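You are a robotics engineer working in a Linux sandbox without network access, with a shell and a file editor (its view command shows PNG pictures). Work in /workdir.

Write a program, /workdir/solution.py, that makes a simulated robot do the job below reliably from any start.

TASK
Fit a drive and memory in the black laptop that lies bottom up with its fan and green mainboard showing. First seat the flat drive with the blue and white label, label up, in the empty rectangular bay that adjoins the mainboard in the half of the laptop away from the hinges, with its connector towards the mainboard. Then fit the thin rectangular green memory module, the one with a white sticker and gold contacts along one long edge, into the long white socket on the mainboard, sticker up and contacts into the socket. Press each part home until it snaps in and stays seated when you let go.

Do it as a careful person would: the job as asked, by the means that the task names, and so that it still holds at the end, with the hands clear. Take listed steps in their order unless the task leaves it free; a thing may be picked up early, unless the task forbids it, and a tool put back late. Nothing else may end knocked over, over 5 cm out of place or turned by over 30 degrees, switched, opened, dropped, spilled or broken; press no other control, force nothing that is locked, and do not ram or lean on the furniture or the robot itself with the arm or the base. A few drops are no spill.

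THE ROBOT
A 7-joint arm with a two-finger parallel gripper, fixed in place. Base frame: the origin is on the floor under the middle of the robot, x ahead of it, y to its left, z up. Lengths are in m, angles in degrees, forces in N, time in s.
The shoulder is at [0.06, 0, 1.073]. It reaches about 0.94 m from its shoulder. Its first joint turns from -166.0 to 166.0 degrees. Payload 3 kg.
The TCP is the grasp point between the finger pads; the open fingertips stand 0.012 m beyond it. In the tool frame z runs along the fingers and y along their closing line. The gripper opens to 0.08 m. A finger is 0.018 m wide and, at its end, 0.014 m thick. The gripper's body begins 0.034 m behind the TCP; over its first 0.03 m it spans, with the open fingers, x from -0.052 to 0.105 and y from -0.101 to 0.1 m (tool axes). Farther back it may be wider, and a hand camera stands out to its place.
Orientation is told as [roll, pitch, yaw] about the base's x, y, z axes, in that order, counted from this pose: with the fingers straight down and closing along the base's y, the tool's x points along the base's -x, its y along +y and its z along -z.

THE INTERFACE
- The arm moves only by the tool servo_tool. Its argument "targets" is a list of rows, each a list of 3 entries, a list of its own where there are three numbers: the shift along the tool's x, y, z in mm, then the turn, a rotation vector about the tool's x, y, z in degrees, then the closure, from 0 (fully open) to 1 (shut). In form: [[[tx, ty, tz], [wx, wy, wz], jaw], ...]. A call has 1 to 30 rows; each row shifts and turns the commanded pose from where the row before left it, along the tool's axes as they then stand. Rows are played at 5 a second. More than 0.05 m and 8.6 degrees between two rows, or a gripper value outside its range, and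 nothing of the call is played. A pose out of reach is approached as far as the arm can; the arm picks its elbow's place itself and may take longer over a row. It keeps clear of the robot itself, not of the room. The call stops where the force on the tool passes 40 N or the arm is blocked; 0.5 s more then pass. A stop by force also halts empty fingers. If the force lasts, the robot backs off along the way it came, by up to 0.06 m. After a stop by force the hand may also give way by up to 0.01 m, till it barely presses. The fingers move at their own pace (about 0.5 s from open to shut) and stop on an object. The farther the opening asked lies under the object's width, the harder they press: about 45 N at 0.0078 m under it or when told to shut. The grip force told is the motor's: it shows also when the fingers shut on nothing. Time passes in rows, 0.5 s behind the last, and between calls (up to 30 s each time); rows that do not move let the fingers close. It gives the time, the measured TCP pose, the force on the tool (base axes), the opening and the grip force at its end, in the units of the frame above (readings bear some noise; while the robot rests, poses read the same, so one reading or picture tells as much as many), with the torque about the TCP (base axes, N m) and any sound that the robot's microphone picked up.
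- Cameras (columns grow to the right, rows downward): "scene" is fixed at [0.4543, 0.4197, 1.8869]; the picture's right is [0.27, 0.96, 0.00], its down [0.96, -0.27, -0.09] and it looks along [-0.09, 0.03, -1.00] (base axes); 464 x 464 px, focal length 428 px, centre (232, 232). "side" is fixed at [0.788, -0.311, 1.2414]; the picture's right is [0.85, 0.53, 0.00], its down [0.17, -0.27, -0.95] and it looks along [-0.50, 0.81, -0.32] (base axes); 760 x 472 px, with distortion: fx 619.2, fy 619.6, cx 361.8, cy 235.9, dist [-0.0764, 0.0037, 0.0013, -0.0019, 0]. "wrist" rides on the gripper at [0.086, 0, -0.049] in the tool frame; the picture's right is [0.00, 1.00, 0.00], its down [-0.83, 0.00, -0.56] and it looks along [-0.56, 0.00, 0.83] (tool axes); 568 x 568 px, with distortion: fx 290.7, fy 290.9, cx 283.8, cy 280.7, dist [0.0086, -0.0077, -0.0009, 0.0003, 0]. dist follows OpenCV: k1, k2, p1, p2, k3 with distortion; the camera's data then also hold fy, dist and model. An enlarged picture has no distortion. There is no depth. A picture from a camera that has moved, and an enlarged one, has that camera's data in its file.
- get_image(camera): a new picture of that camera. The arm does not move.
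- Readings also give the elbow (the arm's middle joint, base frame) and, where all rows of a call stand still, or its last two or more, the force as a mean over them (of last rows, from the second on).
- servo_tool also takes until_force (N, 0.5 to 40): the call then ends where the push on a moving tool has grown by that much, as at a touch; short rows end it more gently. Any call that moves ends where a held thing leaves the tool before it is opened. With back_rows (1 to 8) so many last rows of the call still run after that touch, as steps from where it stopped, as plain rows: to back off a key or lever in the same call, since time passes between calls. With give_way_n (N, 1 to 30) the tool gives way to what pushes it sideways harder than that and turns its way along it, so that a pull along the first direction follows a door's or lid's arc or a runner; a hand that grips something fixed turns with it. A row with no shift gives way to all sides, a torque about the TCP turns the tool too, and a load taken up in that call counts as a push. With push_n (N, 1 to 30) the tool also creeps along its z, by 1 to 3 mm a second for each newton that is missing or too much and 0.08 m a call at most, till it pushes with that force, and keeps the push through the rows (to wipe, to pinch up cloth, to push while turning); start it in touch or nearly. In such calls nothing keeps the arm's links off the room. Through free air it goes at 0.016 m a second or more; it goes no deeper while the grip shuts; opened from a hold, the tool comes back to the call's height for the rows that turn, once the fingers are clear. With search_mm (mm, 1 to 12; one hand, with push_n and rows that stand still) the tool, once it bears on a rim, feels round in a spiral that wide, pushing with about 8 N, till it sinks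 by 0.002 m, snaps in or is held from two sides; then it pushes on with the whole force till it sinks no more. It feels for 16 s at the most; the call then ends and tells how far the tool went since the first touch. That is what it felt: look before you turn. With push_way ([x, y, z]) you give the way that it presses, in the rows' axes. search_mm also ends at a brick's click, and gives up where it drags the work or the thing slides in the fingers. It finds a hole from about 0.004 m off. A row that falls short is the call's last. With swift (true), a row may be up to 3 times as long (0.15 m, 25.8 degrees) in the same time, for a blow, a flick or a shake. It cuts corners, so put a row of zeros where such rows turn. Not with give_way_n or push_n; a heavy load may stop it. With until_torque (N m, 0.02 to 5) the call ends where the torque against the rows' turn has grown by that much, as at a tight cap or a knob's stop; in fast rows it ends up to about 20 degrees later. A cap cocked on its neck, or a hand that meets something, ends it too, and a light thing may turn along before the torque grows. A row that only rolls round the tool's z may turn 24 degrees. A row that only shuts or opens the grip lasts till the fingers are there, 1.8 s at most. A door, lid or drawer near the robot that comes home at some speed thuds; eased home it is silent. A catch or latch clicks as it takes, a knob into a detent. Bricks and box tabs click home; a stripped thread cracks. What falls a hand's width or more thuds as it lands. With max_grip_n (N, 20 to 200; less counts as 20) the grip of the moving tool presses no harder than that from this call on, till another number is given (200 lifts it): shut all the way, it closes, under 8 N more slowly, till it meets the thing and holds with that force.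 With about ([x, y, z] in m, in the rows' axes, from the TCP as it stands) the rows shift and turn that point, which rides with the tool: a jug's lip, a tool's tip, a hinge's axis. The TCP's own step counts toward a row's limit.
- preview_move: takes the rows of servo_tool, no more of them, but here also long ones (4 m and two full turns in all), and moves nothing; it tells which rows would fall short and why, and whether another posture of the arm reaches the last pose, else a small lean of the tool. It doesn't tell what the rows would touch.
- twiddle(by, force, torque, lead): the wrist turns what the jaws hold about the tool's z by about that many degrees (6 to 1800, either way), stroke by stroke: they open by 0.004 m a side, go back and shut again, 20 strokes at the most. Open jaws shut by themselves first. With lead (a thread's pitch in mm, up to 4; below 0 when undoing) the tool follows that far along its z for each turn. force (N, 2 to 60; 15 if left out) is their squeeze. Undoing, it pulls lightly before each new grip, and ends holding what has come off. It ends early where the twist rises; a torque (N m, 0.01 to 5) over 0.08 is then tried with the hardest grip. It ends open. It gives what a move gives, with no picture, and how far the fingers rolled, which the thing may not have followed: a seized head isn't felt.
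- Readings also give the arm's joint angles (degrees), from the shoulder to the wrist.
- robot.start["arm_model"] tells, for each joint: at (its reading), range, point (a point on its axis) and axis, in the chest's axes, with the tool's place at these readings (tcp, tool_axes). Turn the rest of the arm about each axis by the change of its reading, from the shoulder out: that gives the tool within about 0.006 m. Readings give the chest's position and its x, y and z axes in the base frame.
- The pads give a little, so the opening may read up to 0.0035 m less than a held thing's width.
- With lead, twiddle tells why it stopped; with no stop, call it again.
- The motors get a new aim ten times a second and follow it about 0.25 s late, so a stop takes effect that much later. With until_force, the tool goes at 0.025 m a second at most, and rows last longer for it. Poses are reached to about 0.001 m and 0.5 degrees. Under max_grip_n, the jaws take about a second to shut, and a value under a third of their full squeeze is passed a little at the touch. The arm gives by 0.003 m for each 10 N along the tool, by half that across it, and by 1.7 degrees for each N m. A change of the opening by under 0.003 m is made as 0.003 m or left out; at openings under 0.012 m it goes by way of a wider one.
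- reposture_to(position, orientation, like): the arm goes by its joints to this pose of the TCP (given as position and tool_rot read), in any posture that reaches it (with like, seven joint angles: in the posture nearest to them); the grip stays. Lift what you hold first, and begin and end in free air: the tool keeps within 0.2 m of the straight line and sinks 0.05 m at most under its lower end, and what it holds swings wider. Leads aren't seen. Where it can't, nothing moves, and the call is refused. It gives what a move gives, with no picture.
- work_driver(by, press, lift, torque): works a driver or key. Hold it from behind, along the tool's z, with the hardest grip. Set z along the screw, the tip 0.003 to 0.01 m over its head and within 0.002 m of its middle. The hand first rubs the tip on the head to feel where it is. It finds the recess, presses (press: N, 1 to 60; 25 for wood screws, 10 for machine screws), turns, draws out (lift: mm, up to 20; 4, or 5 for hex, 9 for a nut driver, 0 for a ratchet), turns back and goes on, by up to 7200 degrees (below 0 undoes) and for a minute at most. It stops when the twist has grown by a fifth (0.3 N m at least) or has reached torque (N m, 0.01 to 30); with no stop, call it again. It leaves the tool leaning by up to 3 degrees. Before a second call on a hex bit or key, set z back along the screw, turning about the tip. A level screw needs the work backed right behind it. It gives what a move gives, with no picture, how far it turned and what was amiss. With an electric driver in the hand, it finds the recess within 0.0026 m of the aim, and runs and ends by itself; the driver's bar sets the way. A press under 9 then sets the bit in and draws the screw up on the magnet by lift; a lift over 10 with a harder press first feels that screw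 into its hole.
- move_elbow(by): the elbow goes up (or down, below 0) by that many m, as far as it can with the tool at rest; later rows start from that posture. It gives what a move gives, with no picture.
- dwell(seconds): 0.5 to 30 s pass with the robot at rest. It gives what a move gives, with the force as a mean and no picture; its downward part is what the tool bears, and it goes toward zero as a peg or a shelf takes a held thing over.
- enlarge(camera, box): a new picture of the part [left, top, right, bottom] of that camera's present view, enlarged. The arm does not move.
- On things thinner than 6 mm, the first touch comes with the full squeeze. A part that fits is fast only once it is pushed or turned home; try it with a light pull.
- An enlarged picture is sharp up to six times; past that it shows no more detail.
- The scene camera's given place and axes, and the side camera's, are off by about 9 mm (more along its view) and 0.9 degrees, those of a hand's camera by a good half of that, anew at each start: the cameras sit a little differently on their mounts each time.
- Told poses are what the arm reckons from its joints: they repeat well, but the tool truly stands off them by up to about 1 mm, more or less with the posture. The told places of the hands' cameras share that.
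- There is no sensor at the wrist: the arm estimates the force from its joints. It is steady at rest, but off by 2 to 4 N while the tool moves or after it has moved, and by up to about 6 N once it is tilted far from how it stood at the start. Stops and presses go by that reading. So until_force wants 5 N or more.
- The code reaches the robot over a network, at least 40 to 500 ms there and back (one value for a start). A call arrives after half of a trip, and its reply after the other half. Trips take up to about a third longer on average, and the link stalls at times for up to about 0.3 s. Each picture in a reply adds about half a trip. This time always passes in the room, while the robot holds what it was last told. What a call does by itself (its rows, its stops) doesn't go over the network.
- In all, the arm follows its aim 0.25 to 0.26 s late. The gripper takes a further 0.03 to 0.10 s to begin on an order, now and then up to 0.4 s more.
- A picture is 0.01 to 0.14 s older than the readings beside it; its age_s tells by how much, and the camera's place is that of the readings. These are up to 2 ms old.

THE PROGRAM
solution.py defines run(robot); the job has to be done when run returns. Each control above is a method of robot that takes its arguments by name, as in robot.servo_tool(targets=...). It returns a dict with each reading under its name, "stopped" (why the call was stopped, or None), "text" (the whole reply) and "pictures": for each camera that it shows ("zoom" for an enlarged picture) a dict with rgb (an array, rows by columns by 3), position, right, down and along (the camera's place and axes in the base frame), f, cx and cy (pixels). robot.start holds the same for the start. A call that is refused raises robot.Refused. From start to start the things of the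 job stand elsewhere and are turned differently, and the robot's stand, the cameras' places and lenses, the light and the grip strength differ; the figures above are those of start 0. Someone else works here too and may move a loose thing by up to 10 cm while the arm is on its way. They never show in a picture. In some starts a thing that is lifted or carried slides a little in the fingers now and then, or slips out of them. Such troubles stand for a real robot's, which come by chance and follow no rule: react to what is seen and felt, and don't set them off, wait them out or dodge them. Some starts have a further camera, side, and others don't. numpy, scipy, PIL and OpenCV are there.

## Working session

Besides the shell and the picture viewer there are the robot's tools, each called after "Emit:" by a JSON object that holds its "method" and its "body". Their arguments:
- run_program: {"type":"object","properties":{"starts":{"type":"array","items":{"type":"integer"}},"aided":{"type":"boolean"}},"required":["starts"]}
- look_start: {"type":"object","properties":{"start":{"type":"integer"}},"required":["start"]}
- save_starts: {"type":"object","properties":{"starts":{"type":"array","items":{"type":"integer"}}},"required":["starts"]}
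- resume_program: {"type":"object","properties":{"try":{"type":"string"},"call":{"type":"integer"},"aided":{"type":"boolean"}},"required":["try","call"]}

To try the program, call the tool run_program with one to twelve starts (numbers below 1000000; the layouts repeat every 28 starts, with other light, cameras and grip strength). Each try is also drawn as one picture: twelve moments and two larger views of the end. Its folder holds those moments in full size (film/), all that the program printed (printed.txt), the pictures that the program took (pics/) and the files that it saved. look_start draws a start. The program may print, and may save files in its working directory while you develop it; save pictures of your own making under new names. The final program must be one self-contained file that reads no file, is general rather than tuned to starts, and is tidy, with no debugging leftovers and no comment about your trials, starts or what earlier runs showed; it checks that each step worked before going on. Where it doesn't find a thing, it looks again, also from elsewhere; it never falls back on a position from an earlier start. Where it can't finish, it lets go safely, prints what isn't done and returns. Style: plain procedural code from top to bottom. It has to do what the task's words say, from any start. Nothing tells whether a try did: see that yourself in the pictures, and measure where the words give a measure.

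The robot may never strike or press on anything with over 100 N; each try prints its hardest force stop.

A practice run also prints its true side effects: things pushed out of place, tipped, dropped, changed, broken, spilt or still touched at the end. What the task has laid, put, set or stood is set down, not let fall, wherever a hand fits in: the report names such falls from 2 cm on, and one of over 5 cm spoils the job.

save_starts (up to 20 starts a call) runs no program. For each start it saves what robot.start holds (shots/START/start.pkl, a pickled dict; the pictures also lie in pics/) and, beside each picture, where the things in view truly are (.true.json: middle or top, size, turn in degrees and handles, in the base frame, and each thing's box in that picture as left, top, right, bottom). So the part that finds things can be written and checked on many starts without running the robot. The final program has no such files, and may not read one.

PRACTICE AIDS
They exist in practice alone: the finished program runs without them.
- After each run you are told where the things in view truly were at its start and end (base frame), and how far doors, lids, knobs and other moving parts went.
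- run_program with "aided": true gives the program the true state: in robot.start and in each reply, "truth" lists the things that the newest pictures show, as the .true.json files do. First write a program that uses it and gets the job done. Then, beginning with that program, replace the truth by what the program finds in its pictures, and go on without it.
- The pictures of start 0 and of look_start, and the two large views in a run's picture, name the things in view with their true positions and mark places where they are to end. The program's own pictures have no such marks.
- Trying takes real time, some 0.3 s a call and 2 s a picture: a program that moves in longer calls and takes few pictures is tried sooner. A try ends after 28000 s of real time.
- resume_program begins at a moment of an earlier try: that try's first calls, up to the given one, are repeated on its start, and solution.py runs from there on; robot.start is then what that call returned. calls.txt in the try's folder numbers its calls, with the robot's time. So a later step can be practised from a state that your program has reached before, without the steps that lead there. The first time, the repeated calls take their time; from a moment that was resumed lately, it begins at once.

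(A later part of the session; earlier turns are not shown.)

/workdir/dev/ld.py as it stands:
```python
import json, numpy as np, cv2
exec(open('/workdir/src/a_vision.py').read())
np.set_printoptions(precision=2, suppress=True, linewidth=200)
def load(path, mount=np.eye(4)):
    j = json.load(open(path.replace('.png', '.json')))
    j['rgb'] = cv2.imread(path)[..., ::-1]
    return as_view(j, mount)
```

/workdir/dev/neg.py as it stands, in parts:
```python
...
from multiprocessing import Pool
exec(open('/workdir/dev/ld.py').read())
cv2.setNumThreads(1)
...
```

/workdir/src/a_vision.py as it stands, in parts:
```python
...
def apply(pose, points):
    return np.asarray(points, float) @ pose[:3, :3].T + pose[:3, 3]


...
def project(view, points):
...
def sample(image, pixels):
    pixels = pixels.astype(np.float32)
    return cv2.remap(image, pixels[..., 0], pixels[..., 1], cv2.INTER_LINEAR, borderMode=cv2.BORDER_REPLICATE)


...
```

Emit:
{"method": "run_program", "body": {"starts": [0,5,1,2,11,17,19,22]}}

```text
start 0: the program ran to its end; ended at 742 s after 466 calls; force stops 0; side effects: none; picture: runs/022_start0/film.png
truly, at the start (base frame, m): opened laptop middle [0.578, 0.507, 0.814], turned -162.0 degrees; 480 GB drive middle [0.184, 0.566, 0.803], turned -45.0 degrees
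truly, at the end (base frame, m): opened laptop middle [0.573, 0.504, 0.814], turned -163.0 degrees; 8 GB memory module middle [0.622, 0.469, 0.818], turned -163.0 degrees; laptop lid middle [0.575, 0.496, 0.803], turned to -0.0 degrees (shut 0.0, open 135.0); clock battery plug middle [0.714, 0.469, 0.816], turned -163.0 degrees; cooling fan middle [0.669, 0.569, 0.814], turned to -0.0 degrees (shut 0.0, open 360.0); clock battery lead middle [0.722, 0.484, 0.818]; 480 GB drive middle [0.508, 0.463, 0.815], turned -163.0 degrees; clock battery middle [0.745, 0.504, 0.819], turned -163.0 degrees; black aerial lead middle [0.479, 0.475, 0.811]; grey aerial lead middle [0.478, 0.469, 0.811]; wireless card middle [0.679, 0.328, 0.801], turned -33.0 degrees; small mainboard plug middle [0.787, 0.69, 0.801], turned -13.0 degrees; red tester screwdriver middle [0.84, 0.363, 0.811], turned -78.0 degrees; wide mainboard plug middle [0.816, 0.682, 0.801], turned -29.0 degrees; brown cloth-wrapped lead middle [0.871, 0.638, 0.802]; black power lead middle [0.862, 0.67, 0.802]
truly, parts that move: laptop lid turns from 0 (shut) to 135 (open) degrees: -0 at the start, -0 to -0 on the way, -0 at the end; cooling fan turns from 0 (shut) to 360 (open) degrees: -0 at the start, -0 to -0 on the way, -0 at the end; middle top drawer slides from 0 (shut) to 340 (open) mm: 0 at the start, 0 to 0 on the way, 0 at the end; right top drawer slides from 0 (shut) to 340 (open) mm: 0 at the start, 0 to 0 on the way, 0 at the end
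Not done: the drive is seated, but the memory module isn't.

start 5: the program ran to its end; ended at 184 s after 109 calls; force stops 0; side effects: none; picture: runs/022_start5/film.png
truly, at the start (base frame, m): opened laptop middle [0.573, 0.456, 0.814], turned -46.0 degrees; 8 GB memory module middle [0.353, 0.283, 0.801], turned -45.0 degrees; wireless card middle [0.679, 0.258, 0.801], turned -33.0 degrees; black aerial lead middle [0.642, 0.385, 0.811]; grey aerial lead middle [0.647, 0.387, 0.811]; cooling fan middle [0.471, 0.512, 0.814], turned to -0.0 degrees (shut 0.0, open 360.0); laptop lid middle [0.579, 0.462, 0.803], turned to -0.0 degrees (shut 0.0, open 135.0); 480 GB drive middle [0.184, 0.495, 0.803], turned -45.0 degrees; clock battery middle [0.495, 0.609, 0.819], turned -46.0 degrees
truly, at the end (base frame, m): opened laptop middle [0.573, 0.456, 0.814], turned -46.0 degrees; 480 GB drive middle [0.639, 0.417, 0.815], turned -46.0 degrees; grey aerial lead middle [0.647, 0.387, 0.811]; black aerial lead middle [0.642, 0.385, 0.811]; laptop lid middle [0.579, 0.462, 0.803], turned to -0.0 degrees (shut 0.0, open 135.0); 8 GB memory module middle [0.582, 0.515, 0.816], turned -46.0 degrees; wireless card middle [0.679, 0.258, 0.801], turned -33.0 degrees; clock battery plug middle [0.54, 0.597, 0.816], turned -46.0 degrees; cooling fan middle [0.471, 0.512, 0.814], turned to 0.0 degrees (shut 0.0, open 360.0); clock battery lead middle [0.523, 0.598, 0.818]; small mainboard plug middle [0.787, 0.62, 0.801], turned -13.0 degrees; clock battery middle [0.495, 0.609, 0.819], turned -46.0 degrees; wide mainboard plug middle [0.816, 0.612, 0.801], turned -29.0 degrees; red tester screwdriver middle [0.84, 0.292, 0.811], turned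 -78.0 degrees; brown cloth-wrapped lead middle [0.871, 0.568, 0.802]; black power lead middle [0.862, 0.6, 0.802]
truly, parts that move: cooling fan turns from 0 (shut) to 360 (open) degrees: -0 at the start, -0 to -0 on the way, 0 at the end; laptop lid turns from 0 (shut) to 135 (open) degrees: -0 at the start, -0 to -0 on the way, -0 at the end; right top drawer slides from 0 (shut) to 340 (open) mm: 0 at the start, 0 to 0 on the way, 0 at the end
Done: the drive and the memory module have snapped in and stay seated.

start 1: the program ran to its end; ended at 196 s after 103 calls; force stops 0; side effects: none; picture: runs/022_start1/film.png
truly, at the start (base frame, m): opened laptop middle [0.57, 0.586, 0.814], turned -148.0 degrees; 480 GB drive middle [0.148, 0.601, 0.803], turned -45.0 degrees
truly, at the end (base frame, m): opened laptop middle [0.57, 0.586, 0.814], turned -148.0 degrees; 480 GB drive middle [0.517, 0.53, 0.815], turned -148.0 degrees; black aerial lead middle [0.486, 0.534, 0.811]; grey aerial lead middle [0.486, 0.528, 0.811]; laptop lid middle [0.574, 0.579, 0.803], turned to -0.0 degrees (shut 0.0, open 135.0); 8 GB memory module middle [0.626, 0.563, 0.816], turned -148.0 degrees; cooling fan middle [0.647, 0.673, 0.814], turned to -0.0 degrees (shut 0.0, open 360.0); clock battery plug middle [0.715, 0.587, 0.816], turned -148.0 degrees; clock battery lead middle [0.719, 0.603, 0.818]; clock battery middle [0.736, 0.628, 0.819], turned -148.0 degrees; wireless card middle [0.643, 0.364, 0.801], turned -33.0 degrees; small screw middle [0.394, 0.771, 0.802], turned 85.0 degrees; power jack board middle [0.474, 0.81, 0.803], turned -113.0 degrees; usb board middle [0.338, 0.728, 0.803], turned 174.0 degrees; wide mainboard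 plug middle [0.78, 0.718, 0.801], turned -29.0 degrees; brown cloth-wrapped lead middle [0.835, 0.674, 0.802]
truly, parts that move: laptop lid turns from 0 (shut) to 135 (open) degrees: -0 at the start, -0 to -0 on the way, -0 at the end; cooling fan turns from 0 (shut) to 360 (open) degrees: -0 at the start, -0 to -0 on the way, -0 at the end; middle top drawer slides from 0 (shut) to 340 (open) mm: 0 at the start, 0 to 0 on the way, 0 at the end; right top drawer slides from 0 (shut) to 340 (open) mm: 0 at the start, 0 to 0 on the way, 0 at the end
Done: the drive and the memory module have snapped in and stay seated.

start 2: the program ran to its end; ended at 844 s after 464 calls; force stops 0; side effects: none; picture: runs/022_start2/film.png
truly, at the start (base frame, m): opened laptop middle [0.563, 0.506, 0.814], turned 52.0 degrees; clock battery middle [0.421, 0.409, 0.819], turned 52.0 degrees; clock battery lead middle [0.428, 0.439, 0.818]; 8 GB memory module middle [0.424, 0.354, 0.801], turned -45.0 degrees; cooling fan middle [0.52, 0.398, 0.814], turned to -0.0 degrees (shut 0.0, open 360.0); 480 GB drive middle [0.255, 0.566, 0.803], turned -45.0 degrees; laptop lid middle [0.556, 0.512, 0.803], turned to -0.0 degrees (shut 0.0, open 135.0); usb board middle [0.444, 0.692, 0.803], turned 174.0 degrees; black aerial lead middle [0.624, 0.584, 0.811]; grey aerial lead middle [0.621, 0.589, 0.811]
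truly, at the end (base frame, m): opened laptop middle [0.564, 0.507, 0.814], turned 52.0 degrees; 8 GB memory module middle [0.503, 0.509, 0.816], turned 52.0 degrees; laptop lid middle [0.557, 0.513, 0.803], turned to -0.0 degrees (shut 0.0, open 135.0); clock battery plug middle [0.427, 0.457, 0.816], turned 52.0 degrees; clock battery lead middle [0.429, 0.44, 0.818]; cooling fan middle [0.521, 0.399, 0.814], turned to 0.0 degrees (shut 0.0, open 360.0); 480 GB drive middle [0.594, 0.578, 0.815], turned 52.0 degrees; clock battery middle [0.422, 0.41, 0.819], turned 52.0 degrees; black aerial lead middle [0.624, 0.586, 0.811]; grey aerial lead middle [0.622, 0.591, 0.811]; usb board middle [0.444, 0.692, 0.803], turned 174.0 degrees; small screw middle [0.5, 0.735, 0.802], turned 85.0 degrees; power jack board middle [0.58, 0.774, 0.803], turned -113.0 degrees; small screw middle [0.48, 0.792, 0.802], turned 155.0 degrees; wireless card middle [0.75, 0.328, 0.801], turned -33.0 degrees; middle top drawer middle [0.538, 0.658, 0.623], slid to 0.0 (shut 0.0, open 0.34)
truly, parts that move: cooling fan turns from 0 (shut) to 360 (open) degrees: -0 at the start, -0 to -0 on the way, 0 at the end; laptop lid turns from 0 (shut) to 135 (open) degrees: -0 at the start, -0 to -0 on the way, -0 at the end; middle top drawer slides from 0 (shut) to 340 (open) mm: 0 at the start, 0 to 0 on the way, 0 at the end; middle second drawer slides from 0 (shut) to 340 (open) mm: 0 at the start, 0 to 0 on the way, 0 at the end
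Not done: the drive is seated, but the memory module isn't.

start 11: the program ran to its end; ended at 213 s after 104 calls; force stops 0; side effects: none; picture: runs/022_start11/film.png
truly, at the start (base frame, m): opened laptop middle [0.524, 0.526, 0.814], turned 45.0 degrees; 480 GB drive middle [0.113, 0.566, 0.803], turned -45.0 degrees; 8 GB memory module middle [0.283, 0.354, 0.801], turned -45.0 degrees; clock battery middle [0.371, 0.446, 0.819], turned 45.0 degrees; clock battery lead middle [0.382, 0.475, 0.818]; usb board middle [0.302, 0.692, 0.803], turned 174.0 degrees; cooling fan middle [0.468, 0.423, 0.814], turned to -0.0 degrees (shut 0.0, open 360.0); laptop lid middle [0.518, 0.532, 0.803], turned to -0.0 degrees (shut 0.0, open 135.0)
truly, at the end (base frame, m): opened laptop middle [0.524, 0.526, 0.814], turned 45.0 degrees; 480 GB drive middle [0.562, 0.593, 0.815], turned 45.0 degrees; black aerial lead middle [0.594, 0.596, 0.811]; grey aerial lead middle [0.592, 0.601, 0.811]; laptop lid middle [0.518, 0.532, 0.803], turned to -0.0 degrees (shut 0.0, open 135.0); 8 GB memory module middle [0.464, 0.535, 0.816], turned 45.0 degrees; cooling fan middle [0.469, 0.424, 0.814], turned to 0.0 degrees (shut 0.0, open 360.0); small mainboard plug middle [0.716, 0.691, 0.801], turned -13.0 degrees; wide mainboard plug middle [0.745, 0.682, 0.801], turned -29.0 degrees; clock battery middle [0.372, 0.447, 0.819], turned 45.0 degrees; power jack board middle [0.438, 0.774, 0.803], turned -113.0 degrees; brown cloth-wrapped lead middle [0.8, 0.639, 0.802]; black power lead middle [0.791, 0.67, 0.802]; wireless card middle [0.608, 0.328, 0.801], turned -33.0 degrees; small jack board plug middle [0.832, 0.594, 0.801], turned -45.0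 degrees; usb board middle [0.302, 0.692, 0.803], turned 174.0 degrees
truly, parts that move: cooling fan turns from 0 (shut) to 360 (open) degrees: -0 at the start, -0 to -0 on the way, 0 at the end; laptop lid turns from 0 (shut) to 135 (open) degrees: -0 at the start, -0 to -0 on the way, -0 at the end; middle top drawer slides from 0 (shut) to 340 (open) mm: 0 at the start, 0 to 0 on the way, 0 at the end
Done: the drive and the memory module have snapped in and stay seated.

start 17: the program ran to its end; ended at 780 s after 349 calls; force stops 0; side effects: none; picture: runs/022_start17/film.png
truly, at the start (base frame, m): opened laptop middle [0.565, 0.51, 0.814], turned 23.0 degrees; 8 GB memory module middle [0.353, 0.354, 0.801], turned -45.0 degrees; cooling fan middle [0.475, 0.436, 0.814], turned to -0.0 degrees (shut 0.0, open 360.0); clock battery middle [0.394, 0.494, 0.819], turned 23.0 degrees; clock battery lead middle [0.414, 0.516, 0.818]; clock battery plug middle [0.421, 0.532, 0.816], turned 23.0 degrees; wireless card middle [0.679, 0.328, 0.801], turned -33.0 degrees; laptop lid middle [0.561, 0.518, 0.803], turned to -0.0 degrees (shut 0.0, open 135.0)
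truly, at the end (base frame, m): opened laptop middle [0.565, 0.51, 0.814], turned 23.0 degrees; 480 GB drive middle [0.631, 0.559, 0.815], turned 23.0 degrees; grey aerial lead middle [0.656, 0.555, 0.811]; black aerial lead middle [0.656, 0.548, 0.811]; laptop lid middle [0.561, 0.518, 0.803], turned to -0.0 degrees (shut 0.0, open 135.0); cooling fan middle [0.475, 0.436, 0.814], turned to 0.0 degrees (shut 0.0, open 360.0); clock battery lead middle [0.414, 0.516, 0.818]; wide mainboard plug middle [0.815, 0.682, 0.801], turned -29.0 degrees; clock battery middle [0.394, 0.494, 0.819], turned 23.0 degrees; wireless card middle [0.679, 0.328, 0.801], turned -33.0 degrees; power jack board middle [0.509, 0.774, 0.803], turned -113.0 degrees; brown cloth-wrapped lead middle [0.871, 0.639, 0.802]; black power lead middle [0.862, 0.67, 0.802]; usb board middle [0.373, 0.692, 0.803], turned 174.0 degrees; wide usb board plug middle [0.923, 0.591, 0.801], turned -43.0 degrees; red tester screwdriver middle [0.84, 0.363, 0.811], turned -78.0 degrees
truly, parts that move: cooling fan turns from 0 (shut) to 360 (open) degrees: -0 at the start, -0 to -0 on the way, 0 at the end; laptop lid turns from 0 (shut) to 135 (open) degrees: -0 at the start, -0 to -0 on the way, -0 at the end
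Not done: the drive isn't seated, and the memory module isn't fitted.

start 19: the program ran to its end; ended at 194 s after 102 calls; force stops 0; side effects: none; picture: runs/022_start19/film.png
truly, at the start (base frame, m): opened laptop middle [0.637, 0.514, 0.814], turned -147.0 degrees; 480 GB drive middle [0.219, 0.601, 0.803], turned -45.0 degrees; 8 GB memory module middle [0.389, 0.389, 0.801], turned -45.0 degrees
truly, at the end (base frame, m): opened laptop middle [0.637, 0.514, 0.814], turned -147.0 degrees; 480 GB drive middle [0.585, 0.457, 0.815], turned -147.0 degrees; black aerial lead middle [0.554, 0.461, 0.811]; grey aerial lead middle [0.555, 0.455, 0.811]; laptop lid middle [0.642, 0.507, 0.803], turned to -0.0 degrees (shut 0.0, open 135.0); 8 GB memory module middle [0.694, 0.493, 0.816], turned -147.0 degrees; wireless card middle [0.714, 0.364, 0.801], turned -33.0 degrees; cooling fan middle [0.713, 0.602, 0.814], turned to 0.0 degrees (shut 0.0, open 360.0); clock battery plug middle [0.782, 0.517, 0.816], turned -147.0 degrees; clock battery lead middle [0.786, 0.534, 0.818]; clock battery middle [0.803, 0.559, 0.819], turned -147.0 degrees; red tester screwdriver middle [0.875, 0.398, 0.811], turned -78.0 degrees; usb board middle [0.408, 0.728, 0.803], turned 174.0 degrees; power jack board middle [0.544, 0.81, 0.803], turned -113.0 degrees; wide mainboard plug middle [0.851, 0.718, 0.801], turned -29.0 degrees; brown cloth-wrapped lead middle [0.906, 0.674, 0.802]
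truly, parts that move: laptop lid turns from 0 (shut) to 135 (open) degrees: -0 at the start, -0 to -0 on the way, -0 at the end; cooling fan turns from 0 (shut) to 360 (open) degrees: -0 at the start, -0 to -0 on the way, 0 at the end; right top drawer slides from 0 (shut) to 340 (open) mm: 0 at the start, 0 to 0 on the way, 0 at the end
Done: the drive and the memory module have snapped in and stay seated.

start 22: the program ran to its end; ended at 190 s after 84 calls; force stops 0; side effects: none; picture: runs/022_start22/film.png
truly, at the start (base frame, m): opened laptop middle [0.518, 0.49, 0.814], turned 119.0 degrees; clock battery middle [0.553, 0.322, 0.819], turned 119.0 degrees; clock battery lead middle [0.529, 0.34, 0.818]; clock battery plug middle [0.512, 0.345, 0.816], turned 119.0 degrees; 8 GB memory module middle [0.354, 0.354, 0.801], turned -45.0 degrees; wireless card middle [0.679, 0.328, 0.801], turned -33.0 degrees; cooling fan middle [0.602, 0.409, 0.814], turned to -0.0 degrees (shut 0.0, open 360.0)
truly, at the end (base frame, m): opened laptop middle [0.518, 0.49, 0.814], turned 119.0 degrees; 480 GB drive middle [0.465, 0.545, 0.815], turned 119.0 degrees; black aerial lead middle [0.47, 0.576, 0.811]; grey aerial lead middle [0.464, 0.576, 0.811]; laptop lid middle [0.511, 0.486, 0.803], turned to -0.0 degrees (shut 0.0, open 135.0); 8 GB memory module middle [0.493, 0.435, 0.816], turned 119.0 degrees; usb board middle [0.373, 0.692, 0.803], turned 174.0 degrees; small screw middle [0.429, 0.735, 0.802], turned 85.0 degrees; cooling fan middle [0.601, 0.409, 0.814], turned to 0.0 degrees (shut 0.0, open 360.0); power jack board middle [0.509, 0.774, 0.803], turned -113.0 degrees; small screw middle [0.409, 0.792, 0.802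], turned 155.0 degrees; clock battery middle [0.553, 0.322, 0.819], turned 119.0 degrees; small screw middle [0.408, 0.818, 0.802], turned 125.0 degrees; small screw middle [0.363, 0.806, 0.802], turned 15.0 degrees; small screw middle [0.364, 0.824, 0.802], turned 95.0 degrees; small screw middle [0.331, 0.83, 0.802], turned 65.0 degrees
truly, parts that move: cooling fan turns from 0 (shut) to 360 (open) degrees: -0 at the start, -0 to -0 on the way, 0 at the end; laptop lid turns from 0 (shut) to 135 (open) degrees: -0 at the start, -0 to -0 on the way, -0 at the end; middle second drawer slides from 0 (shut) to 340 (open) mm: 0 at the start, 0 to 0 on the way, 0 at the end; right top drawer slides from 0 (shut) to 340 (open) mm: 0 at the start, 0 to 0 on the way, 0 at the end
Done: the drive and the memory module have snapped in and stay seated.
```

```bash
cd /workdir && ./brief.py 022
```

```text
022_start0 calibrate@2 
  DRIVE [282 -198 -12 -0.3 -0.4 117] grip (0,0,180,70) yaw 180 lean 0 wt 12 -73 495 558 carry@19 #21 LOST CARRY FALSE [269 -188 -12 -0.3 -0.3 112] grip (0,0,180,70) yaw 180 lean 0 wt 9 -73 493 558 carry@33 #35 LOST CARRY FALSE [103 -68 3.7 4.5 14 40] grip (0,0,180,70) yaw 180 lean 0 wt -44 -73 475 559 carry@45 #46 LOST CARRY FALSE [104 -65 2.4 6.4 11 32] grip (0,0,180,70) yaw 180 lean 0 wt -51 -73 484 559 carry@55 glide@63 [-0.3 0.7 0.1 -0.2 -0.0 0.0] press@72 #82 SNAP F[ 5.5 2.4 21.6] [0.1 -0.1 0.2 -0.3 0.1 0.0] 
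  MEMORY [297 27 -14 0.0 -1.9 117] grip (0,-16.5,90,67.6) yaw -90 lean 0 wt 129 22 364 657 carry@95 #97 LOST CARRY FALSE [60 14 3.3 -5.0 2.8 50] grip (0,-16.5,90,67.6) yaw -90 lean 0 wt 71 22 573 657 carry@107 MOVED1.7(#110) glide@117 [-0.1 -0.3 1.2 1.5 -0.8 -0.1] press@123 #134 SNAP F[ 5.9 4.1 17.9] [-0.0 -0.1 -0.0 2.6 0.2 -0.3] grip (0,-16.5,90,67.6) yaw -90 lean 0 wt 22 22 661 657 carry@142 #143 POP F[ 0.3 -0.4 -0.2] LAPTOP#145[1.8, -0.1, -0.2, -0.1, 0.0, -0.1] [-0.0 -0.3 1.1 1.2 -1.0 -0.1] press@156 #167 SNAP F[ 8.1 3.6 18.3] [-0.1 -0.1 -0.1 2.7 0.2 -0.4] grip (0,-16.5,90,67.6) yaw -90 lean 0 wt 21 22 659 656 carry@176 #177 POP F[-0.1 0.8 -3.1] [-0.3 -0.1 1.9 1.6 0.8 -0.2] nudge@189 glide@194 [0.1 -0.1 1.2 2.4 0.2 -0.1] press@201 #212 SNAP F[ 8.5 2.7 18.2] [0.0 -0.0 0.2 3.0 -0.0 -0.2] grip (0,-16.5,90,67.6) yaw -90 lean 0 wt 22 22 660 655 carry@220 #221 POP F[-0. 0.2 -1.3] [-0.2 -0.4 1.8 1.7 0.1 0.3] press@233 [0.2 -0.2 1.5 2.8 -0.1 -0.0] nudge@251 glide@256 [-0.1 0.1 1.3 2.4 0.1 -0.0] press@263 #274 SNAP F[10.2 3.2 19. ] [0.1 -0.0 0.3 3.3 0.0 -0.3] grip (0,-16.5,90,67.6) yaw -90 lean 0 wt 22 22 660 655 carry@282 #283 POP F[ 0.2 -0.5 -1. ] [-0.3 -0.3 1.7 1.2 0.4 0.0] press@297 [0.1 -0.4 1.4 2.6 -0.0 -0.1] nudge@315 glide@320 [-0.0 0.1 1.4 2.7 -0.0 -0.0] nudge@327 glide@332 [0.1 -0.4 1.3 2.3 0.1 -0.0] press@339 #350 SNAP F[ 7.2 3.7 20. ] [0.0 -0.1 0.1 2.8 0.2 -0.1] grip (0,-16.5,90,67.6) yaw -90 lean 0 wt 22 22 657 654 carry@359 #360 POP F[ 1.1 0.8 -1.5] glide@367 [-0.1 -0.4 1.5 1.8 -1.7 -0.3] nudge@373 glide@378 [0.2 0.2 1.6 2.8 -0.2 0.0] nudge@385 glide@390 [0.1 -0.1 1.3 2.4 0.0 -0.1] press@395 #406 SNAP F[ 9. 3.3 18.8] [0.1 -0.0 0.2 3.0 0.1 -0.2] grip (0,-16.5,90,67.6) yaw -90 lean 0 wt 21 21 656 652 #415 POP F[ 0.7 -1.3 3.3] carry@415 glide@426 [-0.1 -0.4 1.2 1.4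 -1.1 0.1] press@432 #443 SNAP F[ 9.2 3.2 17.3] [0.1 -0.0 0.3 3.1 -0.0 -0.3] grip (0,-16.5,90,67.6) yaw -90 lean 0 wt 21 22 657 652 #452 POP F[ 0.7 -1. 3.9] carry@452 FIT FALSE 
  minq {'laptop': 0.73, 'drive': 1.0, 'memory': 0.91} Not done: the drive is seated, but the m
022_start1 calibrate@2 
  DRIVE [278 -254 -12 -0.1 -0.1 103] grip (0,0,180,70) yaw 180 lean 0 wt 8 -63 523 609 carry@20 glide@34 [0.1 -0.1 0.1 -0.2 -0.0 -0.1] press@43 #55 SNAP F[ 7.6 3.9 22.9] [0.1 -0.0 0.1 -0.2 0.1 -0.1] 
  MEMORY [354 -13 -15 0.1 -0.4 103] grip (0,0,0,30) yaw -0 lean 7 wt -147 122 379 687 carry@68 [0.1 0.1 1.7 1.5 -0.5 0.2] press@84 #97 SNAP F[ 5. 2.3 17.8] [-0.3 -0.2 -0.3 1.4 0.3 -0.2] [0.1 0.0 0.2 -0.2 0.0 -0.2] 
  minq {'laptop': 0.85, 'drive': 1.0, 'memory': 0.94} Done: the drive and the memory module ha
022_start2 calibrate@2 
  DRIVE [-217 260 -12 -0.1 0.2 -97] grip (0,0,180,70) yaw 180 lean 7 wt 19 140 526 679 carry@19 MOVED4.5(#22) glide@31 [-0.2 0.3 0.1 -0.1 -0.1 0.2] press@39 #52 SNAP F[-7.6 0.2 21.9] [0.1 0.0 0.3 -0.1 -0.1 0.4] 
  MEMORY [-170 -33 -16 -0.8 -0.7 -97] grip (0,-16.5,90,67.6) yaw 90 lean 0 wt -44 50 408 589 carry@64 [0.1 -0.3 1.1 -0.5 -0.2 0.1] press@77 #88 SNAP F[-9.6 0.3 18.8] [0.5 -0.0 -1.0 0.5 -0.8 0.2] press@91 [0.5 -0.0 -0.9 0.3 -0.8 0.3] press@108 [0.5 -0.0 -0.9 1.1 -0.8 0.3] press@125 [0.5 -0.0 -1.1 0.3 -0.8 0.2] press@142 [0.5 -0.0 -1.0 -0.2 -0.8 0.2] grip (0,-16.5,90,67.6) yaw 90 lean 0 wt 50 49 586 589 carry@165 #166 POP F[ 0.2 0.8 -2.3] glide@175 [-0.0 0.2 1.0 -0.5 -0.5 -0.3] press@182 #193 SNAP F[-9. 0.3 19.4] [0.5 -0.0 -1.0 0.3 -0.9 0.0] press@196 [0.5 -0.0 -1.0 -0.2 -0.7 -0.0] press@213 [0.5 -0.0 -1.0 -0.0 -0.8 -0.0] press@230 [0.5 -0.0 -0.9 -0.3 -0.8 -0.1] press@247 [0.5 -0.0 -0.9 -0.1 -0.8 -0.0] grip (0,-16.5,90,67.6) yaw 90 lean 0 wt 49 50 586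 589 carry@270 #271 POP F[-0.4 1.2 -1.3] glide@278 [0.1 0.1 1.0 -0.4 -0.2 0.1] press@286 #296 SNAP F[-6.2 -0.3 17.8] [0.5 -0.0 -1.1 1.0 -0.9 0.2] press@299 [0.5 -0.0 -1.0 0.6 -0.7 0.1] press@316 [0.5 -0.0 -1.0 -0.4 -0.8 0.1] press@333 [0.5 -0.0 -1.0 0.2 -0.8 0.1] press@350 [0.5 -0.0 -1.0 0.8 -0.9 0.1] grip (0,-16.5,90,67.6) yaw 90 lean 0 wt 50 50 587 589 carry@372 #373 POP F[ 1.2 -0.4 -0.6] [0.3 -0.1 1.6 -0.7 -1.5 0.1] press@385 [0.4 -0.2 0.2 0.8 -0.9 0.1] press@402 #412 SNAP F[-6.2 2. 15.7] [0.5 -0.0 -1.0 0.3 -0.8 0.1] press@415 [0.5 -0.0 -0.9 0.3 -0.9 0.1] press@432 [0.5 -0.0 -1.1 0.3 -0.9 0.1] press@449 FIT FALSE 
  minq {'laptop': 0.93, 'drive': 1.0, 'memory': 0.82} Not done: the drive is seated, but the m
022_start5 calibrate@2 
  DRIVE [-374 -271 -12 -0.4 0.0 0.6] grip (0,0,180,70) yaw 180 lean 0 wt 14 54 425 626 carry@19 glide@29 [-0.2 0.2 0.0 -0.2 -0.1 -0.1] press@35 #43 SNAP F[-3.1 -3.3 11.4] [0.1 -0.1 0.2 -0.0 -0.1 -0.2] 
  MEMORY [5.9 -326 -16 -0.1 -1.0 0.3] grip (0,-16.5,90,67.6) yaw 90 lean 0 wt -44 -45 307 629 carry@56 [0.2 -0.1 1.9 -0.8 -1.8 0.0] nudge@69 glide@74 [0.3 0.1 1.9 -0.6 -1.6 -0.2] nudge@81 glide@86 [-0.1 -0.2 1.4 -0.7 -0.9 -0.5] press@92 #103 SNAP F[-2. -8.1 16.1] [0.0 -0.1 0.1 -0.8 -0.9 -0.4] [0.1 -0.0 0.1 -0.1 -0.1 -0.2] 
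  minq {'laptop': 0.79, 'drive': 1.0, 'memory': 0.88} Done: the drive and the memory module ha
022_start11 calibrate@2 
  DRIVE [-337 299 -12 0.0 -0.0 -90] grip (0,0,180,70) yaw 180 lean 0 wt 5 130 483 695 carry@19 glide@27 [0.2 0.4 -0.2 -0.0 -0.1 0.1] press@33 #46 SNAP F[-7.7 -1.2 22.1] [0.3 0.0 -0.1 -0.1 -0.1 0.1] 
  MEMORY NONE(memory #51 q0.03) NONE(memory #55 q0.20) [-256 -0.7 -14 0.3 0.4 -90] grip (0,-16.5,90,67.6) yaw 90 lean 0 wt -58 38 318 582 carry@68 glide@80 [-0.0 0.1 1.2 -0.0 0.3 0.0] press@88 #98 SNAP F[-6.7 -0.8 15.2] [0.3 -0.1 -0.4 0.3 -0.0 -0.1] [0.3 0.0 -0.0 -0.1 -0.1 0.1] 
  minq {'laptop': 0.76, 'drive': 1.0, 'memory': 0.79} Done: the drive and the memory module ha
022_start17 calibrate@2 
  DRIVE [-405 179 -12 -0.0 0.0 -68] grip (0,0,180,70) yaw 180 lean 7 wt 12 113 509 689 carry@19 #21 LOST CARRY FALSE NONE(drive #26 q0.48) MOVED71.2(#28) [-386 172 -12 -0.1 0.1 -64] grip (0,0,180,70) yaw 180 lean 7 wt 17 113 512 689 carry@37 MOVED4.9(#40) NONE(laptop #47 q0.23) [5.5 -0.1 -0.1 -0.1 -0.1 -0.1] straighten@52 grip (0,0,180,70) yaw 180 lean 7 wt 113 113 688 688 NONE(laptop #58 q0.23) [5.3 -0.7 -0.0 -0.1 0.0 -0.3] straighten@63 grip (0,0,180,70) yaw 180 lean 7 wt 113 113 688 688 NONE(laptop #69 q0.30) [5.4 -1.8 -0.1 -0.1 -0.1 -0.5] straighten@74 grip (0,0,180,70) yaw 180 lean 7 wt 113 113 688 688 NONE(laptop #80 q0.29) [5.3 -2.6 -0.1 -0.1 -0.1 -0.7] straighten@85 grip (0,0,180,70) yaw 180 lean 7 wt 113 113 687 688 NONE(laptop #92 q0.36) [5.3 -3.3 -0.0 -0.1 -0.0 -0.5] grip (0,0,180,70) yaw 180 lean 7 wt 113 113 687 689 carry@103 NONE(laptop #108 q0.14) NONE(laptop #110 q0.13) NONE(laptop #113 q0.32) [6.1 0.2 0.0 -0.1 -0.0 0.3] straighten@118 grip (0,0,180,70) yaw 180 lean 7 wt 113 113 689 689 NONE(laptop #125 q0.19) [6.1 -0.4 -0.1 -0.1 -0.1 -0.1] straighten@130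 grip (0,0,180,70) yaw 180 lean 7 wt 113 113 689 689 NONE(laptop #137 q0.20) [6.0 -0.6 -0.1 -0.0 -0.1 -0.1] straighten@142 grip (0,0,180,70) yaw 180 lean 7 wt 113 113 689 689 NONE(laptop #149 q0.17) [5.8 -0.9 -0.1 -0.0 -0.1 -0.2] straighten@154 grip (0,0,180,70) yaw 180 lean 7 wt 113 113 689 689 NONE(laptop #161 q0.40) [5.9 -0.9 -0.1 -0.0 -0.1 -0.2] grip (0,0,180,70) yaw 180 lean 7 wt 113 113 689 689 carry@172 NONE(laptop #177 q0.16) MOVED4.2(#179) NONE(laptop #179 q0.15) NONE(laptop #181 q0.09) [6.2 0.3 -0.1 -0.0 -0.1 -0.2] straighten@186 grip (0,0,180,70) yaw 180 lean 7 wt 113 113 689 689 NONE(laptop #193 q0.22) [6.1 -0.5 -0.1 -0.0 -0.1 -0.2] straighten@198 grip (0,0,180,70) yaw 180 lean 7 wt 113 113 689 689 NONE(laptop #205 q0.19) [6.3 -0.9 -0.1 0.0 -0.1 -0.3] straighten@210 grip (0,0,180,70) yaw 180 lean 7 wt 113 113 689 689 NONE(laptop #217 q0.26) [6.2 -1.6 -0.1 0.0 -0.1 -0.5] straighten@222 grip (0,0,180,70) yaw 180 lean 7 wt 113 113 689 689 NONE(laptop #229 q0.19) [6.1 -2.0 -0.1 -0.0 -0.1 -0.6] grip (0,0,180,70) yaw 180 lean 7 wt 113 113 688 689 carry@240 NONE(laptop #245 q0.24) NONE(laptop #248 q0.34) [7.1 0.9 -0.1 -0.0 -0.1 -0.1] straighten@253 grip (0,0,180,70) yaw 180 lean 7 wt 113 113 690 689 NONE(laptop #260 q0.37) [6.8 0.4 -0.1 -0.0 -0.1 -0.4] straighten@265 grip (0,0,180,70) yaw 180 lean 7 wt 113 113 690 689 NONE(laptop #272 q0.44) [6.8 0.3 -0.1 -0.0 -0.1 -0.4] straighten@277 grip (0,0,180,70) yaw 180 lean 7 wt 113 113 690 689 NONE(laptop #284 q0.18) [6.7 -0.1 -0.2 0.0 -0.1 -0.6] straighten@289 grip (0,0,180,70) yaw 180 lean 7 wt 113 113 690 689 NONE(laptop #296 q0.32) [6.6 -0.6 -0.1 -0.0 -0.1 -0.9] grip (0,0,180,70) yaw 180 lean 7 wt 112 113 689 689 carry@307 NONE(laptop #312 q0.21) NONE(laptop #314 q0.08) NONE(laptop #318 q0.15) NONE(laptop #321 q0.09) [5.5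 -0.4 -0.1 -0.1 -0.1 -0.0] straighten@326 grip (0,0,180,70) yaw 180 lean 7 wt 113 113 688 688 NONE(laptop #333 q0.19) [5.4 -0.8 -0.1 -0.1 -0.1 -0.0] straighten@338 grip (0,0,180,70) yaw 180 lean 7 wt 113 113 688 689 NONE(laptop #345 q0.15) FIT FALSE 
  minq {'laptop': 0.69, 'drive': 1.0} Not done: the drive isn't seated, and th
022_start19 calibrate@2 
  DRIVE [231 -319 -12 -0.2 0.0 102] grip (0,0,180,70) yaw 180 lean 0 wt 15 -54 537 605 carry@19 glide@27 [0.1 0.3 -0.1 0.1 -0.1 0.2] press@33 #41 SNAP F[ 6.2 0.3 12.6] [0.1 -0.0 -0.0 -0.1 0.0 0.2] 
  MEMORY [313 -78 -15 0.5 -0.4 102] grip (0,0,0,30) yaw -0 lean 7 wt -140 130 423 690 carry@54 [-0.1 -0.2 2.0 0.7 0.9 0.2] nudge@72 glide@77 [-0.1 0.1 1.0 0.8 0.2 -0.1] press@84 #96 SNAP F[ 6.3 0.4 16.1] [-0.1 -0.1 -0.1 0.6 0.1 -0.0] [0.1 0.0 -0.0 -0.2 0.1 0.2] 
  minq {'laptop': 0.64, 'drive': 1.0, 'memory': 1.0} Done: the drive and the memory module ha
022_start22 calibrate@2 
  DRIVE [155 236 -12 0.1 0.3 -164] grip (0,0,180,70) yaw 180 lean 0 wt 12 -160 495 595 carry@19 glide@28 [0.5 0.3 -0.0 -0.2 0.2 0.0] press@34 #38 SNAP F[-2. 1.2 0.4] [0.1 -0.0 0.2 0.0 -0.1 0.1] 
  MEMORY [-3.3 161 -15 -1.0 1.0 -164] grip (0,-16.5,90,67.6) yaw 90 lean 0 wt -51 119 362 544 carry@51 [0.3 -0.5 0.8 0.0 0.1 -0.1] press@67 #78 SNAP F[-2.9 8.5 21. ] [0.1 -0.2 -0.1 1.0 -0.2 0.1] [0.1 -0.0 0.1 -0.0 -0.1 0.1] 
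  minq {'laptop': 0.69, 'drive': 1.0, 'memory': 0.89} Done: the drive and the memory module ha
```

```bash
cd /workdir && python3 dev/vw.py /tmp/m.png 2 runs/022_start0/view137_mem.pkl runs/022_start2/view91_mem.pkl runs/022_start17/view47_lap.pkl runs/022_start17/view58_lap.pkl; grep -E "see laptop" runs/022_start17/log.txt | head -14; grep -E "see .* #(137|123) " runs/022_start0/log.txt;  grep -E "see .* #(77|91) " runs/022_start2/log.txt
```

```text
runs/022_start0/view137_mem.pkl q 1.00 found [-0.47  0.66 -1.3   1.18  0.79 -0.13]
runs/022_start2/view91_mem.pkl q 1.00 found [ 0.71  0.14 -1.86  0.83 -0.52  0.04]
runs/022_start17/view47_lap.pkl q 0.00 NONE [ 0. -0.  0. -0.  0. -0.]
runs/022_start17/view58_lap.pkl q 0.00 NONE [ 0.  0.  0.  0.  0. -0.]
see laptop #2 q0.93 n2 [-14.34   4.77  -5.84   0.5   -0.5   -2.27]
see laptop #4 q0.93 n1 [ 2.64  0.27  0.86 -0.38 -0.23 -0.15]
see laptop #6 q0.93 n2 [-6.32 -3.59 -2.53  0.68  0.59  0.28]
see laptop #8 q0.93 n1 [-3.7  -5.35  1.46 -0.16  0.39 -0.14]
see laptop #10 q0.95 n2 [ 7.89 -9.27  1.37 -0.65  0.45 -0.13]
see laptop #40 q1.00 n1 [-0.31  0.19 -0.36  0.38 -0.04 -0.05]
see laptop #42 q1.00 n1 [ 0.07 -0.03 -0.19 -0.33 -0.08  0.06]
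see laptop #44 q1.00 n1 [ 0.22  0.05 -0.08  0.06 -0.01 -0.02]
see laptop #47 q0.23 n7 NONE [565.9  509.96 798.93   0.13  -0.11  22.69]
see laptop #52 q1.00 n1 [-0.12  0.14  0.5  -0.17  0.07 -0.01]
see laptop #58 q0.23 n7 NONE [565.73 510.04 799.42  -0.05  -0.07  22.68]
see laptop #63 q1.00 n1 [-0.14 -0.    0.14 -0.01  0.01  0.02]
see laptop #69 q0.30 n7 NONE [565.6  509.99 799.57  -0.06  -0.07  22.69]
see laptop #74 q1.00 n1 [ 0.08 -0.1  -0.02  0.03  0.01  0.  ]
see memory #123 q1.00 n1 [ 0.21 -0.52  1.37  1.49 -0.64 -0.21] z 815.1 moved 0.7
see laptop #123 q0.95 n1 [ 0.2  -0.23  0.06 -0.05  0.17 -0.07]
see memory #137 q1.00 n1 [-0.54  0.34 -0.05  2.71 -0.02 -0.24] z 813.8 moved 1.5
see laptop #137 q1.00 n1 [-0.45  0.46  0.02  0.09 -0.19  0.04]
see memory #77 q1.00 n1 [ 0.14 -0.44  1.25 -0.33 -0.08  0.23] z 816.6 moved 1.3
see laptop #77 q0.95 n1 [ 0.02 -0.07 -0.01  0.12  0.16  0.08]
see memory #91 q1.00 n1 [ 0.86 -0.16 -0.8   0.38 -0.76  0.2 ] z 814.7 moved 2.0
see laptop #91 q0.96 n1 [ 0.32 -0.16  0.27 -0.08  0.06 -0.03]
```

View /tmp/m.png

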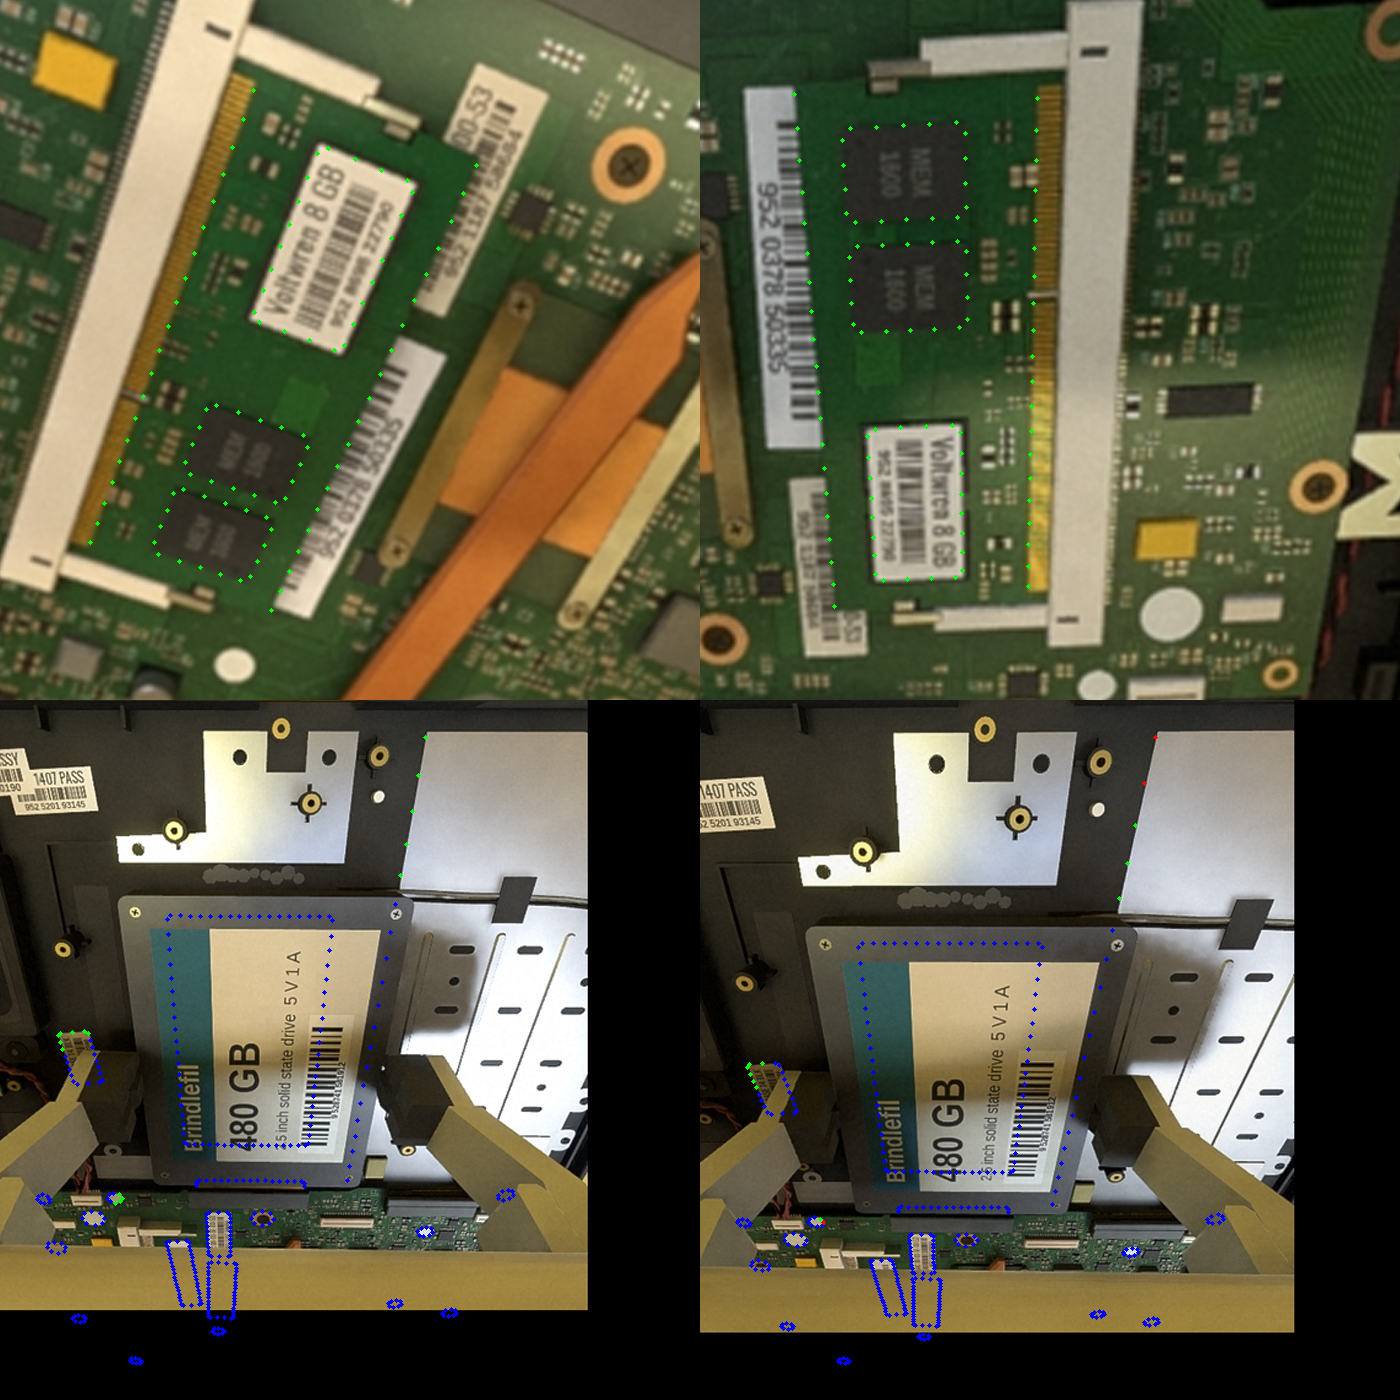

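```bash
cd /workdir && cat > dev/top2.py <<'EOF'
import sys,pickle
exec(open('/workdir/dev/ld.py').read())
ims=[]
for f in sys.argv[3:]:
    v,name,guess,doubt,r=pickle.load(open(f,'rb')); v['rgb']=v['rgb'].astype(np.float32)
    g=0.14
    x,y=np.meshgrid(np.arange(105,175,g),np.arange(105,-30,-g))
    im=sample(v['rgb'],project(v,apply(r,np.dstack([x,y,np.full_like(x,float(sys.argv[2]))])))).astype(np.uint8)[...,::-1].copy()
    for X in range(110,175,10): cv2.putText(im,str(X),(int((X-105)/g),12),0,0.4,(0,255,255)); cv2.line(im,(int((X-105)/g),0),(int((X-105)/g),25),(0,255,255))
    for Y in range(-20,105,10): cv2.putText(im,str(Y),(0,int((105-Y)/g)),0,0.4,(0,255,255)); cv2.line(im,(0,int((105-Y)/g)),(25,int((105-Y)/g)),(0,255,255))
    ims.append(im)
cv2.imwrite(sys.argv[1],np.hstack(ims))
EOF
python3 dev/top2.py /tmp/m.png 10.4 runs/022_start17/view44_lap.pkl runs/022_start17/view52_lap.pkl runs/022_start17/view6_lap.pkl; for s in 2 5 22; do sed -n '/> carry memory/,/> locate/p' runs/022_start$s/log.txt | grep -v "^see" | head -16 | tail -9 | cut -c1-110; done
```

```text
 #71 t145 [-36.7  33.7  30.1] [0.3, -0.4, 142.5] F [ 1.3 -0.4  1.4] w66.5 g33 q4 96 q7 -83 touch 
  offset landing [ 0.13 -0.2   1.31 -0.83  0.35  1.24]
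> let_go @72
 #73 t148 [-36.7  33.5  30.1] [0.3, -0.4, 142.5] F [ 1.2 -0.4  1.2] w66.5 g33 q4 96 q7 -83  
 #74 t150 [-36.7  33.5  30. ] [0.3, -0.4, 142.5] F [-0.5 -0.3  0.2] w69.5 g0 q4 96 q7 -83  
 #75 t152 [-36.8  33.4  62.2] [0.3, -0.4, 142.5] F [1.5 0.2 1. ] w69.5 g0 q4 97 q7 -83  
> locate memory module @75
> carry memory module @165
 #166 t316 [-36.5  32.8  46.6] [0.0, -0.2, 141.8] F [ 0.2  0.8 -2.3] w66.5 g33 q4 97 q7 -81  {'heard': 'pop'}
  offset landing [ 0.54 -0.03  3.07 -0.23  0.41  0.38]
 #62 t113 [-36.4  33.4  28.3] [0.5, 0.2, 44.7] F [-1.8 -0.2  1.2] w66.5 g35 q4 84 q7 5 touch 
 #63 t115 [-36.4  33.4  28.3] [0.5, 0.2, 44.7] F [-1.3 -0.2  1.9] w66.5 g34 q4 84 q7 5 touch 
  offset landing [ 0.32  0.42  1.41  2.83 -0.15  0.27]
> let_go @64
 #65 t116 [-36.3  33.3  28.3] [0.5, 0.2, 44.7] F [-1.2 -0.1  1.2] w66.5 g35 q4 84 q7 5  
 #66 t118 [-36.3  33.3  28.2] [0.5, 0.2, 44.7] F [-1.1  0.1  1. ] w69.5 g0 q4 84 q7 5  
 #67 t120 [-36.3  33.   61.2] [0.5, 0.2, 44.7] F [ 0.   2.3 -2.9] w69.5 g0 q4 85 q7 4  
> locate memory module @67
 #58 t138 [-37.   34.2  31.9] [0.0, -0.5, -150.9] F [ 0.6  0.  -0.2] w66.2 g44 q4 107 q7 -144  
  offset landing [-0.52  0.13  4.07  0.35  0.14 -0.25]
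 #60 t141 [-36.3  34.4  29.6] [0.0, -0.5, -150.9] F [-1.   1.3  0.3] w66.2 g44 q4 107 q7 -144 touch 
 #61 t143 [-36.4  34.5  29.6] [0.0, -0.5, -150.9] F [ 0.8 -0.1  0.6] w66.2 g44 q4 107 q7 -144 touch 
  offset landing [-0.07  0.12  1.88  0.45  0.23 -0.15]
> let_go @62
 #63 t146 [-36.3  34.3  29.6] [0.0, -0.5, -150.9] F [ 1.  -0.1  0.2] w66.2 g44 q4 107 q7 -144  
 #64 t147 [-36.4  34.   29.3] [-0.3, -0.6, -150.8] F [-0.8  0.7 -0.5] w69.2 g0 q4 107 q7 -144  
 #65 t150 [-36.4  34.4  62.2] [-0.3, -0.6, -150.8] F [ 0.3  0.7 -1.1] w69.2 g0 q4 108 q7 -146  
```

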